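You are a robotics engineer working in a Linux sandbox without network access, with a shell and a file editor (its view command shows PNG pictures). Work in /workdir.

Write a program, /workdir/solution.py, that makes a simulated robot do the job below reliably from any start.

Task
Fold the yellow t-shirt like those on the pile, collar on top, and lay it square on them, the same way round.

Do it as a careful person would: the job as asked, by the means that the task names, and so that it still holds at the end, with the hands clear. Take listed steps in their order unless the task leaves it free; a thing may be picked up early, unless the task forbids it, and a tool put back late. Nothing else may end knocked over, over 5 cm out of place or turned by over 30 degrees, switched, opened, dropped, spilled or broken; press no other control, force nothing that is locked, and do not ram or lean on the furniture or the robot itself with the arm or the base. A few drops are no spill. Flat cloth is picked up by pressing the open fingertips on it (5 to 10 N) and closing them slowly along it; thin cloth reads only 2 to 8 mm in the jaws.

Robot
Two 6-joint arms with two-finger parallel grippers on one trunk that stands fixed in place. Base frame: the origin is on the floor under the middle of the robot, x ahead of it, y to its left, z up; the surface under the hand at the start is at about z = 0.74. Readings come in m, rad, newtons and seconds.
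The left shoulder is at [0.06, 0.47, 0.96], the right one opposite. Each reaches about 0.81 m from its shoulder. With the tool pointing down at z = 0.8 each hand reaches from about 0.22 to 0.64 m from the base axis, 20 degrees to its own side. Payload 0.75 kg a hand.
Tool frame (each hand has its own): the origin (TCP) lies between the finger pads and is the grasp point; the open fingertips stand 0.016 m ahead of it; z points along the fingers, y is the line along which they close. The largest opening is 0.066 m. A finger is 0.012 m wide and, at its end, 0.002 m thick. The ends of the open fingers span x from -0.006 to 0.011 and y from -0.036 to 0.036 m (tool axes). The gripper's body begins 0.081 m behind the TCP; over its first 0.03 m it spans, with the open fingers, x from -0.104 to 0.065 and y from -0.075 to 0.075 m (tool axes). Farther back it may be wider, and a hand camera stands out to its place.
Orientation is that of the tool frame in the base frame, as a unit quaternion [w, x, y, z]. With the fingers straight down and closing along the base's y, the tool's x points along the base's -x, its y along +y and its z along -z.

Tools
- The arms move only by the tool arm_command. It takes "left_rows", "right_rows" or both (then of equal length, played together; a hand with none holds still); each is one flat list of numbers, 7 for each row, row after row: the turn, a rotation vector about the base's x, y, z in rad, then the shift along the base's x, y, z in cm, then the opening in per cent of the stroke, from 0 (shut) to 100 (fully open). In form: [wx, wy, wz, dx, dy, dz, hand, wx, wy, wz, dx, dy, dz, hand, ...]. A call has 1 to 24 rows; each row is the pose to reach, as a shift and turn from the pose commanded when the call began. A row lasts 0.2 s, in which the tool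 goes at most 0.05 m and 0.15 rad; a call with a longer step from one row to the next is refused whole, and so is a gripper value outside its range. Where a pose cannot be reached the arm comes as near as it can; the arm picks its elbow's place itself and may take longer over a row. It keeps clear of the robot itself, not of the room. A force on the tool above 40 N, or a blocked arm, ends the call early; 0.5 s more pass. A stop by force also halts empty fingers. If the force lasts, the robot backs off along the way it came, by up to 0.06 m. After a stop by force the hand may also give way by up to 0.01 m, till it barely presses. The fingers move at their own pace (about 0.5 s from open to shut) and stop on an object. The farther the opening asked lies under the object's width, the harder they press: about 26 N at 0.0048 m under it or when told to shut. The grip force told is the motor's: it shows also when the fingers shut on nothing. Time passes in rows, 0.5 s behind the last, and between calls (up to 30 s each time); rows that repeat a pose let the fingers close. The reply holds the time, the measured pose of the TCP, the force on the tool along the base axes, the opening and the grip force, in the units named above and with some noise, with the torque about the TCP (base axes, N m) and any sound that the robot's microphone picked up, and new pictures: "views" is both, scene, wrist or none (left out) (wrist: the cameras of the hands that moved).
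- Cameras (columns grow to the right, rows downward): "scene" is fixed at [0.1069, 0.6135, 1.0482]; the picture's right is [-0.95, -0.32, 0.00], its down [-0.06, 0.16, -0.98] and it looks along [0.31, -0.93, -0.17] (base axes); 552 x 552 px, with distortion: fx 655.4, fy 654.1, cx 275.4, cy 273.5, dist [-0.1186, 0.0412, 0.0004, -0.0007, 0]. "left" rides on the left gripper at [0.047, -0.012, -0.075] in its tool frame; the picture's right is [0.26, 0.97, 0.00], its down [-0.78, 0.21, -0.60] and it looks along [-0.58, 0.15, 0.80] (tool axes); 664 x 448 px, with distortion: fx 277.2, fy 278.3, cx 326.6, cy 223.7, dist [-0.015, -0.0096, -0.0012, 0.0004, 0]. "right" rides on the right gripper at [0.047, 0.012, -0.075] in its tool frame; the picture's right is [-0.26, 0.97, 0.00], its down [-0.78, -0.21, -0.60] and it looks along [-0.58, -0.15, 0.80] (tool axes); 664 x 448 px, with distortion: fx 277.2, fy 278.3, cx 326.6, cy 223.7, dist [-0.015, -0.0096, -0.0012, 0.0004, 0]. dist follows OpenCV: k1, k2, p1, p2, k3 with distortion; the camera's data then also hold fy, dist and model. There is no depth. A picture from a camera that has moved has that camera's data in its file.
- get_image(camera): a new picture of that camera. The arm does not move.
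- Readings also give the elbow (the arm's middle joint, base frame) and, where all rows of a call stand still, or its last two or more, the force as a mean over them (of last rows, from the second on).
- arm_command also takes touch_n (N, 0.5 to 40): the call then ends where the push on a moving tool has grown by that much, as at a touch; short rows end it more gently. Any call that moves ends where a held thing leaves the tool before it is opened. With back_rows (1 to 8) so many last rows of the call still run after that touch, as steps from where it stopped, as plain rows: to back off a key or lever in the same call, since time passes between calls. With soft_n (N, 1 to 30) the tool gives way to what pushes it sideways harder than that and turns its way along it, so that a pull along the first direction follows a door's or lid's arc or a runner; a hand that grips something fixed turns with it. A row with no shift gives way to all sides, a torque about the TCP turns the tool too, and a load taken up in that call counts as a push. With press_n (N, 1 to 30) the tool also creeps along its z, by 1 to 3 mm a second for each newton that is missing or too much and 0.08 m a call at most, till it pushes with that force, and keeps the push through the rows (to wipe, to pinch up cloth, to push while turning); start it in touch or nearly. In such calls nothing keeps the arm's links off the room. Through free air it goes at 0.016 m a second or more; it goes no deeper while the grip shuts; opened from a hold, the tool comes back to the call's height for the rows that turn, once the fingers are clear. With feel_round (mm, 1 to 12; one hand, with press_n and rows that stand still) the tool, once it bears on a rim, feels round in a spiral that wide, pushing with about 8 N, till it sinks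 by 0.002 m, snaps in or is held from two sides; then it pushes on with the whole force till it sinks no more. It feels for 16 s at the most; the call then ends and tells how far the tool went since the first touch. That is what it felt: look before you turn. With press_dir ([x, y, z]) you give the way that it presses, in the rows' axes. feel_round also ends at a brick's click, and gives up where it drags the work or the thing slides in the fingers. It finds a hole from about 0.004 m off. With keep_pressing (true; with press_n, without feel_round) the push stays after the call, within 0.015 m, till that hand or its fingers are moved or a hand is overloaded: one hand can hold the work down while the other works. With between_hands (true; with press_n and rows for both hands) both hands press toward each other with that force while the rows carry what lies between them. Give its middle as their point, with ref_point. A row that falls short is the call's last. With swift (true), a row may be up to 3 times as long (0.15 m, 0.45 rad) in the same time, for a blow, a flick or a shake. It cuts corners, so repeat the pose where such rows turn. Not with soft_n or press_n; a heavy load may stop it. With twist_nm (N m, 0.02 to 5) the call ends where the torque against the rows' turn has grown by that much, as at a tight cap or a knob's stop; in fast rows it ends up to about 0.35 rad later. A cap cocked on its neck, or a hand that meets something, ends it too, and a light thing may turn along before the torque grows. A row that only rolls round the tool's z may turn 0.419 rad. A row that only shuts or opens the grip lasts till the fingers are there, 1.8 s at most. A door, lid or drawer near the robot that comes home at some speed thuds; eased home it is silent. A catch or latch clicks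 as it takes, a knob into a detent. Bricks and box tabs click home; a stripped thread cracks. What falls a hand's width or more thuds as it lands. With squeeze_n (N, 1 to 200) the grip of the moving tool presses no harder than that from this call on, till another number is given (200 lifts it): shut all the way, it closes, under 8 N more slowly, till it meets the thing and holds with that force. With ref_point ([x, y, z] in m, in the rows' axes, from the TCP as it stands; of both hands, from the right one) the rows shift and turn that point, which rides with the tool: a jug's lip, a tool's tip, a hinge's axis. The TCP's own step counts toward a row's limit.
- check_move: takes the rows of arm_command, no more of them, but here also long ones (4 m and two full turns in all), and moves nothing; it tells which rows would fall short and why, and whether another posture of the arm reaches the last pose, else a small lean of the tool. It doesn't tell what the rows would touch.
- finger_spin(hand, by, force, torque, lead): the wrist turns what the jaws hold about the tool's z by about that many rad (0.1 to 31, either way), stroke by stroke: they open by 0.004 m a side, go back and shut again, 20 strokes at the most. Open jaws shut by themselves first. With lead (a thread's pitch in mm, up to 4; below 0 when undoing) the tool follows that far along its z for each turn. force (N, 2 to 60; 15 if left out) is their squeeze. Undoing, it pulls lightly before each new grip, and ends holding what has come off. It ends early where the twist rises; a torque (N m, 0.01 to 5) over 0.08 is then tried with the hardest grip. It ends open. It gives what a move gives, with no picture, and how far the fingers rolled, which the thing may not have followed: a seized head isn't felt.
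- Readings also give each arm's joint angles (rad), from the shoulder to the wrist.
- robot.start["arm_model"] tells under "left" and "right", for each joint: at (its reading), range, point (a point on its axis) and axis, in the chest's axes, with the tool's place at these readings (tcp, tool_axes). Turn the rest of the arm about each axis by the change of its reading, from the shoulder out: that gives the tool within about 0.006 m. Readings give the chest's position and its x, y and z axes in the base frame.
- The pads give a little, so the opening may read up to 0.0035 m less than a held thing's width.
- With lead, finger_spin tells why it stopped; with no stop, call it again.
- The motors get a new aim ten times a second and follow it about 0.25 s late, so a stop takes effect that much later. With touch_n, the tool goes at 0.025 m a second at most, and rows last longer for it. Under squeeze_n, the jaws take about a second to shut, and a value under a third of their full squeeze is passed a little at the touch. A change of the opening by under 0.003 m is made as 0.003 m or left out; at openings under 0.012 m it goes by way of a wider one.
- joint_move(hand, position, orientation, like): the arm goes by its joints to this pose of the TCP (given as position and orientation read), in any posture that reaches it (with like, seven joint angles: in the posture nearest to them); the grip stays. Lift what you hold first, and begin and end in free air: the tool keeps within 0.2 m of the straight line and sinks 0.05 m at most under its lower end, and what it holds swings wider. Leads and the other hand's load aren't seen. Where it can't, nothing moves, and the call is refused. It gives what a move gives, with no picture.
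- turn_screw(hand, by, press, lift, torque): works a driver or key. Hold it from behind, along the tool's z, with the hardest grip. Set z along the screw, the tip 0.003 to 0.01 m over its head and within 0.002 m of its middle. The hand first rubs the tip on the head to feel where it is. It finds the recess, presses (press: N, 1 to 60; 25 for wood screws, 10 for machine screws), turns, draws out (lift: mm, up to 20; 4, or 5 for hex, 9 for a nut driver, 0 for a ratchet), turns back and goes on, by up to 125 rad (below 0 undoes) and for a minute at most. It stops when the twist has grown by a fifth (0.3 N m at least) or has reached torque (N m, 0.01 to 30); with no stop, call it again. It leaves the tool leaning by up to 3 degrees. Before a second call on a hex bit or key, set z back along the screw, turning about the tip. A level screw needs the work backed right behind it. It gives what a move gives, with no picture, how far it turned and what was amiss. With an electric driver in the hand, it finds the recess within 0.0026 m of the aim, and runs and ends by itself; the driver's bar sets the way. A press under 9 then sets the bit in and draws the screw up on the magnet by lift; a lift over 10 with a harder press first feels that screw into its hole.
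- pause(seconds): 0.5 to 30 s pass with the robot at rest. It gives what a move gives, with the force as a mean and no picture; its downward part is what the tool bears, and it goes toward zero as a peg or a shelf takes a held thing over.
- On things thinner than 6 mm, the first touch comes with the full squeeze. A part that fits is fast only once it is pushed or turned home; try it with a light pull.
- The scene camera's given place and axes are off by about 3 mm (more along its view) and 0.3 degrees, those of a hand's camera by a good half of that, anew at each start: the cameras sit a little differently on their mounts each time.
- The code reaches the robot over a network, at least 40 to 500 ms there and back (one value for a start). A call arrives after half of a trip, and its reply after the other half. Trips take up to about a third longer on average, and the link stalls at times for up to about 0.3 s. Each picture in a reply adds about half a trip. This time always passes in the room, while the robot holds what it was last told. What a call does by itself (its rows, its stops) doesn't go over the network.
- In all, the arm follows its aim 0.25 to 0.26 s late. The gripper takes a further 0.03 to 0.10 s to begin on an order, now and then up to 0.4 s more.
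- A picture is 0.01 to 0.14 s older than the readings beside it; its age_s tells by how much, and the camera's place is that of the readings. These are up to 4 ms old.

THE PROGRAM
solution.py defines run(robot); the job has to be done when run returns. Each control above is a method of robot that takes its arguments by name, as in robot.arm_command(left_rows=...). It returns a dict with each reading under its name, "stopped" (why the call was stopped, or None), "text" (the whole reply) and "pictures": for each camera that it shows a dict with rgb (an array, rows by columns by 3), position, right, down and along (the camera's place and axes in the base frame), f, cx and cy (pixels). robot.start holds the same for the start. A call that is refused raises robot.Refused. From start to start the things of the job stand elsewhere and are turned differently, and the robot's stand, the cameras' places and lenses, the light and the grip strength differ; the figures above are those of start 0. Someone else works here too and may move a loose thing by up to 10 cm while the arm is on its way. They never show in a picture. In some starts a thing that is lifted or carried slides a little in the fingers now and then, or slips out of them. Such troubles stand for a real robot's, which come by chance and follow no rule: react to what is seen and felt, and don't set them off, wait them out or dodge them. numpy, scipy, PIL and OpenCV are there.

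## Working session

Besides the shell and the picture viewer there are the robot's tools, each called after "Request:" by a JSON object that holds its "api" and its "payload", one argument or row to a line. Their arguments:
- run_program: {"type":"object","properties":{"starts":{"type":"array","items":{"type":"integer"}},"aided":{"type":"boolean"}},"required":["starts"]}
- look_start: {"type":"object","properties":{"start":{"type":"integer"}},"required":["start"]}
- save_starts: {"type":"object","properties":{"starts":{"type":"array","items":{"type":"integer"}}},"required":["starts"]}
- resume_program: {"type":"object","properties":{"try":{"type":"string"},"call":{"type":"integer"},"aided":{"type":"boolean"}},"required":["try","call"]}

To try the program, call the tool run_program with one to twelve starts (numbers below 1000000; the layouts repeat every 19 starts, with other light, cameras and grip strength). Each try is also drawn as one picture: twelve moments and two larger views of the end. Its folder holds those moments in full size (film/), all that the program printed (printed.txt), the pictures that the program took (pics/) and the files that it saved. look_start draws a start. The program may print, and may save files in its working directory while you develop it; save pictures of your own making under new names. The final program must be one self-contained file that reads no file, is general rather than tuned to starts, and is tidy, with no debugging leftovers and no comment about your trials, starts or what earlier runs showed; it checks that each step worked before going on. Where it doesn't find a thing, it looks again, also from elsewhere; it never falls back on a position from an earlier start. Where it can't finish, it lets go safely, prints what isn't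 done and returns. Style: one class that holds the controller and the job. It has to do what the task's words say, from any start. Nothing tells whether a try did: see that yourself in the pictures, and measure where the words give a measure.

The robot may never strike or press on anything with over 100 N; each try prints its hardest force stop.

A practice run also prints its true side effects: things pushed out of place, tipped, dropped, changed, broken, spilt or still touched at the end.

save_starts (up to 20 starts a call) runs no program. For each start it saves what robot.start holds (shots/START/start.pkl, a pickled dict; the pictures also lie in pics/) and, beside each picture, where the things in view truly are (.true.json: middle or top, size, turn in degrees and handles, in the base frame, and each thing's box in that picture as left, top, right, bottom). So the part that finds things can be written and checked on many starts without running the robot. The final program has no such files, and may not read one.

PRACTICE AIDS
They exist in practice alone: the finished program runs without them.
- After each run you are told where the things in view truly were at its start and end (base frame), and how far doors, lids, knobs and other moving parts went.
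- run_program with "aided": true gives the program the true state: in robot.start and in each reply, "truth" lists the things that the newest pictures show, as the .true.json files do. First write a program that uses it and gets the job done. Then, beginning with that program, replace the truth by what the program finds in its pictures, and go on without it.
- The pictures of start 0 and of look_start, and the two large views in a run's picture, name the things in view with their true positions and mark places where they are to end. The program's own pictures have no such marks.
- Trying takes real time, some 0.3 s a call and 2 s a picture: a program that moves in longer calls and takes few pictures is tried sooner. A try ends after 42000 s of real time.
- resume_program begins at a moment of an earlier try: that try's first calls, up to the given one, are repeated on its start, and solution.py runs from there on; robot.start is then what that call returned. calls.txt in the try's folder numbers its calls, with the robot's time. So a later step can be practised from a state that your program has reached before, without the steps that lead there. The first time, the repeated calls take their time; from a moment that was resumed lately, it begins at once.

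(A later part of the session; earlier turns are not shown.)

View /workdir/dev/s1.png

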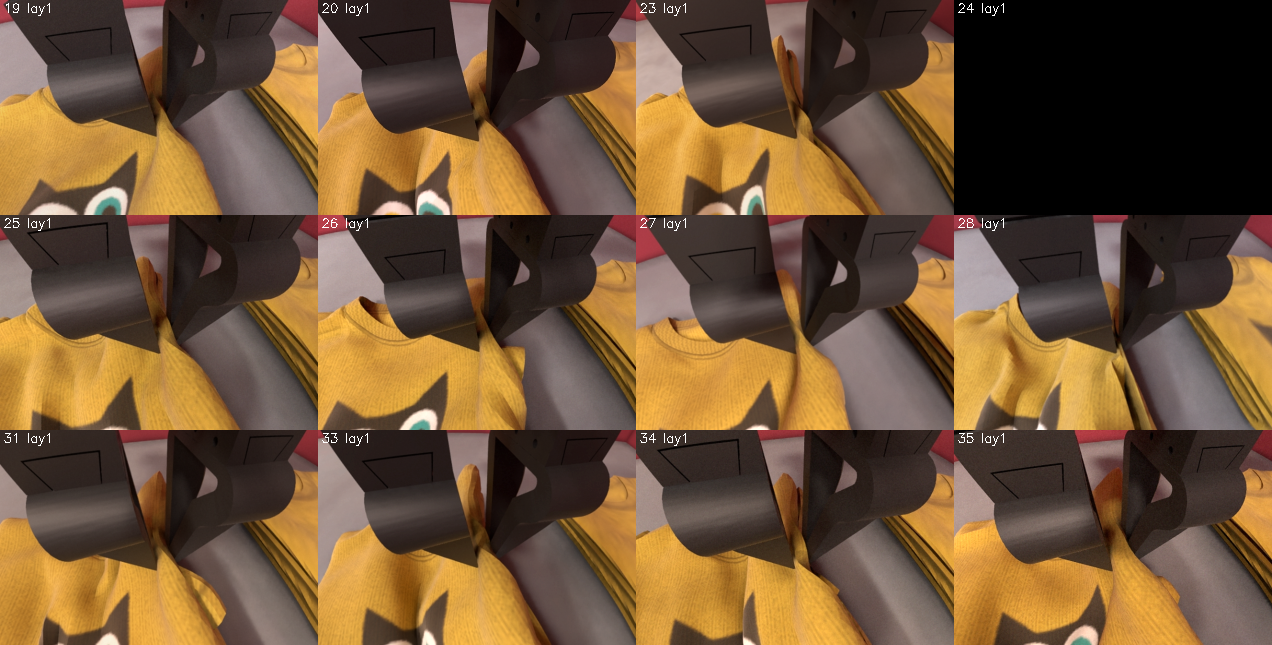

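```bash
cd /workdir && wc -l dev/core.py dev/wrap.py && sed -n 1,420p dev/core.py
```

```text
  988 dev/core.py
   66 dev/wrap.py
 1054 total
"""Folds the T-shirt that lies face down on the table and lays it on the pile of folded ones.

The hand cameras are first calibrated on the outline of the flat shirt. Both hands then fold in
the two sides and fold the shoulders down onto the hem, which brings the collar on top. The right
hand turns the packet the pile's way round, lifts it by its side and lays it on the pile.
"""
import re
from contextlib import suppress
from types import SimpleNamespace

import cv2
import numpy as np

HANDS = ("left", "right")
SIDE = {"left": 1, "right": -1}
OTHER = {"left": "right", "right": "left"}
UP = np.array([0.0, 0.0, 1.0])
STAY = (None, None, None)


def turn(vector):
    """Rotation matrix of a rotation vector."""
    return cv2.Rodrigues(np.asarray(vector, float))[0]


def turn_between(start, end):
    """Rotation vector that takes one orientation to another."""
    return cv2.Rodrigues(end @ start.T)[0].ravel()


def heading(degrees):
    """Unit vector in the table's plane."""
    return np.array([np.cos(np.radians(degrees)), np.sin(np.radians(degrees))])


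def bearing(vector):
    return np.degrees(np.arctan2(vector[1], vector[0]))


def wrap(degrees, period=360):
    return (degrees + period / 2) % period - period / 2


def tilt(lean, toward):
    """Rotation that leans downward fingers by so many degrees toward a bearing."""
    x, y = heading(toward)
    return turn(np.radians(lean) * np.array([y, -x, 0.0]))


def down(yaw):
    """Fingers straight down; at yaw 0 they close along y, at 90 along x."""
    return turn(np.radians(yaw) * UP) @ np.diag([-1.0, 1.0, -1.0])


def to_table(frame, points):
    """From a frame (x, y, bearing), with u along and v to the left, to the base frame."""
    c, s = heading(frame[2])
    return np.asarray(points, float) @ np.array([[c, s], [-s, c]]) + frame[:2]


def to_frame(frame, points):
    c, s = heading(frame[2])
    return (np.asarray(points, float) - frame[:2]) @ np.array([[c, -s], [s, c]])


def hull(points):
    return cv2.convexHull(points.astype(np.float32))[:, 0]


def extents(points, bearings):
    """How far the points reach toward each bearing."""
    return (points @ heading(bearings)).max(0)


class Trouble(Exception):
    """A step has gone wrong."""


class ShirtFolder:
    # The robot, in m.
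    WRIST = 0.2             # from the wrist to the TCP
    FOREARM = 0.299
    REACH = 0.58            # from the shoulder to the wrist, with the elbow still bent
    TIP = 0.016             # from the TCP to the fingertips
    STROKE = 0.066
    FINGER = np.array([[x, y, z] for z, xs, ys in ((0.018, (-0.006, 0.013), (-0.003, 0.004)),
                                                   (-0.04, (-0.016, 0.024), (-0.002, 0.032)),
                                                   (-0.07, (-0.020, 0.028), (-0.002, 0.038)))
                       for x in xs for y in ys])
    # Poses from which the open fingers hide little: x, y, z, yaw, lean and its bearing.
    VIEWS = {"table": {"left": (0.259, 0.238, 1.2, -10, 41, -131), "right": (0.267, -0.3, 1.151, 11, 45, 130)},
             "near": {"left": (0.27, 0.2, 0.87, -40, 0, 0), "right": (0.27, -0.22, 0.87, 40, 0, 0)},
             "pile": {"left": (0.38, 0.2, 1.22, -12, 58, -117), "right": (0.36, -0.357, 1.23, -69, 52, 98)}}
    # The map of the table: its corner and cell size in m, and its cells along x and y.
    MAP_CORNER, CELL, MAP_SHAPE = np.array([0.1, -0.75]), 0.001, (750, 1200)
    # Half a T-shirt of length 1, as a first guess: hem, armpit, cuff, cuff, shoulder, neck, nape.
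    T_SHIRT = np.array([[0.0, 0.37], [0.6, 0.37], [0.56, 0.47], [0.77, 0.56], [0.88, 0.4], [1.0, 0.12], [0.97, 0.05]])
    HEM, ARMPIT, CUFF_LOW, CUFF_HIGH, SHOULDER, NECK, NAPE = range(7)
    TRIES = 3
    OFFSETS = ((0, 0), (-0.04, -0.04), (-0.04, 0.04))
    # Where things are to lie so that the hands reach them clear of the robot's body, in m.
    FLAT_PLACE = np.array([0.276, 0.0, 0.0])
    COLLAR_X = 0.612
    PACKET_X = 0.31
    P = dict(lines=(0.008, 0.011), corner_u=0.023, corner_v=0.018, corner_gap=54, corner_turn=82, corner_over=0.001,
             sh_in=0.02, sh_bite=0.023, sh_gap=62, sh_dir=30, sh_mirror=15, sh_taut=0.006, sh_over=-0.005,
             edge_bite=0.044, edge_spare=0.006, edge_lean=20, edge_u=0.01, edge_least=0.004, high=0.125, slack=0.022, held=0.03, drag_end=0.025)

    def __init__(self, robot):
        self.robot = robot
        self.reading = dict(robot.start)
        self.table = 0.74
        self.arms = {hand: self.read_model(hand) for hand in HANDS}
        self.errors = {hand: np.zeros(12) for hand in HANDS}
        self.sent, self.aim = {}, {}
        for hand in HANDS:
            self.resync(hand)
            self.aim[hand] = (*self.sent[hand], 100.0)
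        self.shape = self.frame = self.cloth = self.yellow = None
        self.pile = self.folded = self.fit = None
        self.wary = True

    # ------------------------------------------------------------------ kinematics

    def read_model(self, hand):
        model = self.reading["arm_model"][hand]
        chest, axes = np.array(self.reading["chest position"]), np.array(self.reading["chest axes"])
        used = np.linalg.norm(model["axis"], axis=1) > 0.5
        spin = np.array(model["axis"])[used] @ axes
        return SimpleNamespace(used=used, at=np.array(model["at"])[used], range=np.array(model["range"])[used],
                               points=np.array(model["point"])[used] @ axes + chest,
                               axes=spin / np.linalg.norm(spin, axis=1, keepdims=True),
                               tcp=np.array(model["tcp"]) @ axes + chest,
                               tool=axes.T @ np.array(model["tool_axes"]).T)

    def joints(self, hand):
        return np.array(self.reading[hand + "_joint angles"])[self.arms[hand].used]

    def forward(self, hand, joints):
        """The TCP, the tool's axes and the Jacobian at these joint angles."""
        arm = self.arms[hand]
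        rotation, shift, points, axes = np.eye(3), np.zeros(3), [], []
        for point, axis, angle in zip(arm.points, arm.axes, joints - arm.at):
            points.append(rotation @ point + shift)
            axes.append(rotation @ axis)
            step = turn(axis * angle)
            shift = shift + rotation @ (point - step @ point)
            rotation = rotation @ step
        tcp = rotation @ arm.tcp + shift
        return tcp, rotation @ arm.tool, np.hstack([np.cross(axes, tcp - points), self.WRIST * np.array(axes)]).T

    def inverse(self, hand, position, rotation, joints):
        """The joint angles for a pose, from nearby ones."""
        for _ in range(8):
            tcp, tool, jacobian = self.forward(hand, joints)
            miss = np.r_[position - tcp, self.WRIST * turn_between(tool, rotation)]
            if np.linalg.norm(miss) < 0.001:
                break
            step = np.linalg.solve(jacobian.T @ jacobian + 4e-4 * np.eye(6), jacobian.T @ miss)
            joints = np.clip(joints + step, *self.arms[hand].range.T)
        return joints

    def tool_error(self, hand, joints, errors):
        """How the tool is shifted and turned by errors of the joints and of the arm's place."""
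        tcp, tool, _ = self.forward(hand, joints)
        true_tcp, true_tool, _ = self.forward(hand, joints + errors[:6])
        return true_tcp - tcp + errors[6:9], true_tool @ tool.T

    def read_pose(self, hand):
        w, *vector = self.reading[hand + "_orientation"]
        size = np.linalg.norm(vector)
        return np.array(self.reading[hand + "_position"]), turn(np.array(vector) * 2 * np.arctan2(size, w) / size)

    def true_pose(self, hand):
        position, rotation = self.read_pose(hand)
        shift, twist = self.tool_error(hand, self.joints(hand), self.errors[hand])
        return position + shift, twist @ rotation

    def reaches(self, hand, place, height, rotation):
        """Whether the elbow stays bent and the upper arm short of its lowest."""
        arm = self.arms[hand]
        elbow = turn(arm.axes[1] * (arm.range[1, 1] - 0.06 - arm.at[1])) @ (arm.points[2] - arm.points[1])
        wrist = self.above(place, height, rotation) - self.WRIST * rotation[:, 2] - arm.points[1]
        return (np.linalg.norm(wrist) < self.REACH and
                np.hypot(np.hypot(*wrist[:2]) - np.hypot(*elbow[:2]), wrist[2] - elbow[2]) < self.FOREARM)

    def pose(self, hand, place, height, rotation, opening):
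        """A waypoint for the fingertips, the tool leaned away from the shoulder as far as the reach needs."""
        outward = bearing(place - self.arms[hand].points[1][:2])
        for lean in range(60):
            leaned = tilt(lean, outward) @ rotation
            if self.reaches(hand, place, height, leaned):
                return self.above(place, height, leaned), leaned, opening
        raise Trouble(f"the {hand} hand can't reach {np.round(place, 2)}")

    def level(self, hand, place, yaw):
        """An orientation that reaches a place on the table with both fingertips at one height."""
        for lean in sorted(range(-45, 46), key=abs):
            if self.reaches(hand, place, 0.005, tilt(lean, yaw) @ down(yaw)):
                return tilt(lean, yaw) @ down(yaw)
        raise Trouble(f"the {hand} hand can't reach the cloth at {np.round(place, 2)}")

    def above(self, place, height, rotation):
        """The TCP's position when the fingertips stand so high over a place on the table."""
        return np.r_[place, self.table + height] - self.TIP * rotation[:, 2]

    # ------------------------------------------------------------------ motion

    def resync(self, hand):
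        self.sent[hand] = self.read_pose(hand)

    def move(self, paths, step=0.045, rows=1, hold=0, **options):
        """Takes the hands together through waypoints (position, orientation, opening; None keeps it)."""
        ways = {hand: [] for hand in paths}
        for waypoints in zip(*paths.values()):
            starts = [self.aim[hand] for hand in paths]
            ends = [[old if new is None else new for old, new in zip(*pair)] for pair in zip(starts, waypoints)]
            count = max(rows, *(int(np.ceil(max(np.linalg.norm(end[0] - start[0]) / step,
                                                np.linalg.norm(turn_between(start[1], end[1])) / 0.135)))
                                for start, end in zip(starts, ends)))
            for hand, start, end in zip(paths, starts, ends):
                for part in np.linspace(0, 1, count + 1)[1:]:
                    ways[hand].append((start[0] + part * (end[0] - start[0]),
                                       turn(part * turn_between(start[1], end[1])) @ start[1],
                                       start[2] + part * (end[2] - start[2])))
                self.aim[hand] = tuple(end)
        ways = {hand: way + way[-1:] * hold for hand, way in ways.items()}
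        while all(ways.values()):
            batch = {hand: self.commands(hand, way[:24]) for hand, way in ways.items()}
            last = len(next(iter(ways.values()))) <= 24
            self.aim.update({hand: way[:24][-1] for hand, way in ways.items()})
            short = self.send(batch, {k: v for k, v in options.items() if k != "views" or last})
            ways = {hand: way[short or 24:] for hand, way in ways.items()}

    def commands(self, hand, way):
        """The poses to command so that the tool truly takes this way, in steps the arm accepts."""
        joints, (last_position, last_rotation), result = self.joints(hand), self.sent[hand], []
        for position, rotation, opening in way:
            joints = self.inverse(hand, position, rotation, joints)
            shift, twist = self.tool_error(hand, joints, -self.errors[hand])
            change, swing = position + shift - last_position, turn_between(last_rotation, twist @ rotation)
            last_position = last_position + change * min(1, 0.049 / max(np.linalg.norm(change), 1e-9))
            last_rotation = turn(swing * min(1, 0.148 / max(np.linalg.norm(swing), 1e-9))) @ last_rotation
            result.append((last_position, last_rotation, opening))
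        return result

    def send(self, batch, options):
        rows = {hand + "_rows": [float(number) for position, rotation, opening in way for number in
                                 (*turn_between(self.sent[hand][1], rotation), *(100 * (position - self.sent[hand][0])),
                                  np.clip(opening, 0, 100))]
                for hand, way in batch.items()}
        reply = self.robot.arm_command(**rows, **options)
        self.reading.update(reply)
        short = re.search(r"out of reach.*?row (\d+)", reply["text"])
        for hand, way in batch.items():
            self.sent[hand] = way[-1][:2]
            if reply["stopped"] or short:
                self.resync(hand)
                self.aim[hand] = (*self.true_pose(hand), way[int(short[1]) - 1 if short else -1][2])
            elif "press_n" in options:
                sunk = (self.read_pose(hand)[0][2] - 0.005 - self.sent[hand][0][2]) * UP
                self.sent[hand] = (self.sent[hand][0] + sunk, self.sent[hand][1])
                self.aim[hand] = (self.aim[hand][0] + sunk, *self.aim[hand][1:])
        if reply["stopped"]:
            raise Trouble(f"a move was cut short: {reply['stopped']}")
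        return int(short[1]) if short else 0

    def tips(self, hand):
        """The place on the table under the fingertips."""
        position, rotation = self.true_pose(hand)
        return (position + self.TIP * rotation[:, 2])[:2]

    def settle(self, paths, **options):
        """Like move, but first takes up what the soft joints have left the tools short of."""
        for hand in paths:
            self.resync(hand)
        self.move(paths, **options)

    def view_pose(self, name, hand, offset=(0, 0)):
        x, y, z, yaw, lean, toward = self.VIEWS[name][hand]
        return np.array([x + offset[0], y + offset[1], z]), tilt(lean, toward) @ down(yaw), 100

    # ------------------------------------------------------------------ seeing

    def take(self, hand):
        """The hand's newest picture, with where it shows yellow and where the fingers leave it free."""
        picture = self.reading["pictures"][hand]
        lens = np.array([[picture["f"], 0, picture["cx"]], [0, picture["fy"], picture["cy"]], [0, 0, 1]])
        rgb = cv2.undistort(picture["rgb"], lens, np.array(picture["dist"], float)).astype(np.float32)
        _, green, blue = cv2.split(cv2.GaussianBlur(rgb, (0, 0), 0.8))
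        view = SimpleNamespace(hand=hand, joints=self.joints(hand), lens=lens, grey=green,
                               position=np.array(picture["position"]),
                               axes=np.array([picture[axis] for axis in ("right", "down", "along")]),
                               yellow=np.clip((green - blue) / np.minimum(green + blue + 10, 280) / 0.44, 0, 1) * (green > 18))
        view.tcp, view.tool = self.read_pose(hand)
        view.free = np.zeros(green.shape, np.uint8)
        view.free[6:-6, 6:-6] = 1
        for side in (1, -1):
            finger = (self.FINGER + [0, self.reading[hand + "_grip_width"] / 2, 0]) * [1, side, 1]
            seen = (finger @ view.tool.T + view.tcp - view.position) @ view.axes.T
            pixels = seen[:, :2] / np.maximum(seen[:, 2:], 0.003) * lens.diagonal()[:2] + lens[:2, 2]
            cv2.fillConvexPoly(view.free, cv2.convexHull(pixels.astype(np.int32)), 0)
        return view

    def look(self, name, offset=(0, 0)):
        self.move({hand: [self.view_pose(name, hand, offset)] for hand in HANDS}, hold=2, views="wrist")
        return [self.take(hand) for hand in HANDS]

    def camera(self, view, errors=None):
        """Where the camera truly stood, and its axes as rows."""
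        errors = self.errors[view.hand] if errors is None else errors
        shift, twist = self.tool_error(view.hand, view.joints, errors)
        return view.tcp + shift + twist @ (view.position - view.tcp + view.tool @ errors[9:]), view.axes @ twist.T

    def from_above(self, view, image, height):
        """A picture redrawn on the map of the table as if all in it lay at this height."""
        position, axes = self.camera(view)
        corner = np.r_[self.MAP_CORNER, self.table + height] - position
        warp = view.lens @ axes @ np.array([[0, self.CELL, corner[0]], [self.CELL, 0, corner[1]], [0, 0, corner[2]]])
        flat = cv2.warpPerspective(image.astype(np.float32), warp, self.MAP_SHAPE[::-1],
                                   flags=cv2.INTER_LINEAR | cv2.WARP_INVERSE_MAP)
        rows, columns = np.ogrid[:self.MAP_SHAPE[0], :self.MAP_SHAPE[1]]
        return flat * (warp[2, 0] * columns + warp[2, 1] * rows + warp[2, 2] > 0.02)

    def cloth_map(self, views, height):
        """The cells that all the views that see them show yellow, and the cells that are seen at all."""
        cloth, seen = np.ones(self.MAP_SHAPE, bool), np.zeros(self.MAP_SHAPE, bool)
        for view in views:
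            free = self.from_above(view, view.free, height) > 0.99
            cloth &= (self.from_above(view, view.yellow, height) > 0.5) | ~free
            seen |= free
        return cloth & seen, seen

    def patches(self, cloth):
        """The outlines of the larger pieces in a map, in m, the largest first."""
        cloth = cv2.morphologyEx(cloth.astype(np.uint8), cv2.MORPH_OPEN, np.ones((9, 9), np.uint8))
        outlines = cv2.findContours(cloth, cv2.RETR_EXTERNAL, cv2.CHAIN_APPROX_NONE)[0]
        return [outline[:, 0, ::-1] * self.CELL + self.MAP_CORNER
                for outline in sorted(outlines, key=cv2.contourArea, reverse=True)
                if cv2.contourArea(outline) * self.CELL ** 2 > 0.008]

    def filled(self, outline):
        area = np.zeros(self.MAP_SHAPE, np.uint8)
        cv2.fillPoly(area, [np.round((outline - self.MAP_CORNER) / self.CELL).astype(np.int32)[:, ::-1]], 1)
        return area > 0

    def edge_rays(self, view):
        """Rays, in the camera's axes, to points on the rim of the yellow and to points just outside them."""
        outlines = cv2.findContours((view.yellow > 0.5).astype(np.uint8), cv2.RETR_EXTERNAL, cv2.CHAIN_APPROX_NONE)[0]
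        pixels = np.vstack([np.zeros((0, 2), int)] + [o[::6, 0] for o in outlines if cv2.contourArea(o) > 600])
        pixels = pixels[view.free[pixels[:, 1], pixels[:, 0]] > 0]
        at = (pixels[:, 1], pixels[:, 0])
        inward = np.c_[np.gradient(view.yellow, axis=1)[at], np.gradient(view.yellow, axis=0)[at]]
        steepness = np.linalg.norm(inward, axis=1, keepdims=True) + 1e-6
        pixels = pixels + inward / steepness * np.clip((0.5 - view.yellow[at][:, None]) / steepness, -1, 1)
        return [np.c_[some, np.ones(len(some))] @ np.linalg.inv(view.lens).T
                for some in (pixels, pixels - inward / steepness)]

    @staticmethod
    def outline(shape):
        return np.vstack([shape, shape[::-1] * [1, -1]])

    def off_outline(self, camera, rays, table, frame, shape):
        """How far, in pixels, each ray meets the table from the shirt's outline, and where in its frame."""
        position, axes = camera
        rays = rays @ axes
        slope = np.maximum(-rays[:, 2], 0.05)
        depth = (position[2] - table) / slope
        points = to_frame(frame, position[:2] + depth[:, None] * rays[:, :2])
        corners = self.outline(shape)
        edges = np.roll(corners, -1, 0) - corners
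        offsets = points[:, None] - corners
        offsets -= np.clip((offsets * edges).sum(2) / (edges ** 2).sum(1), 0, 1)[..., None] * edges
        nearest = (offsets ** 2).sum(2).argmin(1)
        offsets, edges = offsets[np.arange(len(points)), nearest], edges[nearest]
        outside = np.sign(edges[:, 0] * offsets[:, 1] - edges[:, 1] * offsets[:, 0])
        return outside * np.linalg.norm(offsets, axis=1) / depth * 277 * slope / np.linalg.norm(rays, axis=1), points

    @staticmethod
    def robust_fit(misses, usable, prior, size, scales):
        """Gauss-Newton on unknowns of about unit size; misses well beyond the shrinking scale have no pull."""
        values = np.zeros(size)
        for scale in scales:
            now = misses(values)
            weights = np.r_[usable(values) / (1 + (now / scale) ** 2) / max(scale / 2, 1.5), np.ones(len(prior(values)))]
            now = np.r_[now, prior(values)]
            slopes = np.array([np.r_[misses(values + step), prior(values + step)] - now
                               for step in 1e-4 * np.eye(size)]).T / 1e-4
            values = values - np.linalg.lstsq(slopes * weights[:, None], now * weights, rcond=None)[0]
        return values

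    def rough_frame(self, views, shape=None):
        """Lays a T-shirt over the largest yellow piece. Gives its frame, its shape and how well it covers."""
        pieces = self.patches(self.cloth_map(views, 0.002)[0])
        if not pieces:
            return None, shape, 0.0
        cloth = self.filled(pieces[0])
        middle = np.argwhere(cloth).mean(0) * self.CELL + self.MAP_CORNER
        if shape is None:
            unit = cv2.contourArea(self.outline(self.T_SHIRT).astype(np.float32))
            shape = self.T_SHIRT * np.sqrt(cloth.sum() / unit) * self.CELL
        moments = cv2.moments(self.outline(shape).astype(np.float32))
        frames = [np.r_[middle - heading(angle) * moments["m10"] / moments["m00"], angle] for angle in range(-180, 180, 6)]
        covers = [(area & cloth).sum() / (area | cloth).sum()
                  for area in (self.filled(to_table(frame, self.outline(shape))) for frame in frames)]
        return frames[int(np.argmax(covers))], shape, max(covers)

    def calibrate(self, views, frame, shape):
        """Finds the arms' errors, the table's height and the shirt's outline on which all the views agree."""
        rays = [self.edge_rays(view) for view in views]
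        arm = [0.04, 0.02, 0.02, 0.08, 0.04, 0.05] + [0.006] * 3 + [0.002] * 3
        spread = np.r_[arm, arm, 0.004, 0.1, 0.1, 20, 0.3, 0, np.full(13, 0.01), np.full(3 * len(views), 0.004)]
        guess = np.r_[np.zeros(24), self.table, frame, 1, np.zeros(14 + 3 * len(views))]
        working = [(hand, self.inverse(hand, np.array([x, y * SIDE[hand], 0.85]), down(0), self.arms[hand].at))
                   for hand in HANDS for x, y in ((0.3, 0.05), (0.5, 0.2), (0.3, 0.35))]

        def unpack(values):
            values = guess + values * spread
            return (dict(zip(HANDS, values[:24].reshape(2, 12))), values[24], values[25:28],
                    shape * values[28] + values[29:43].reshape(-1, 2), values[43:].reshape(-1, 3))
```

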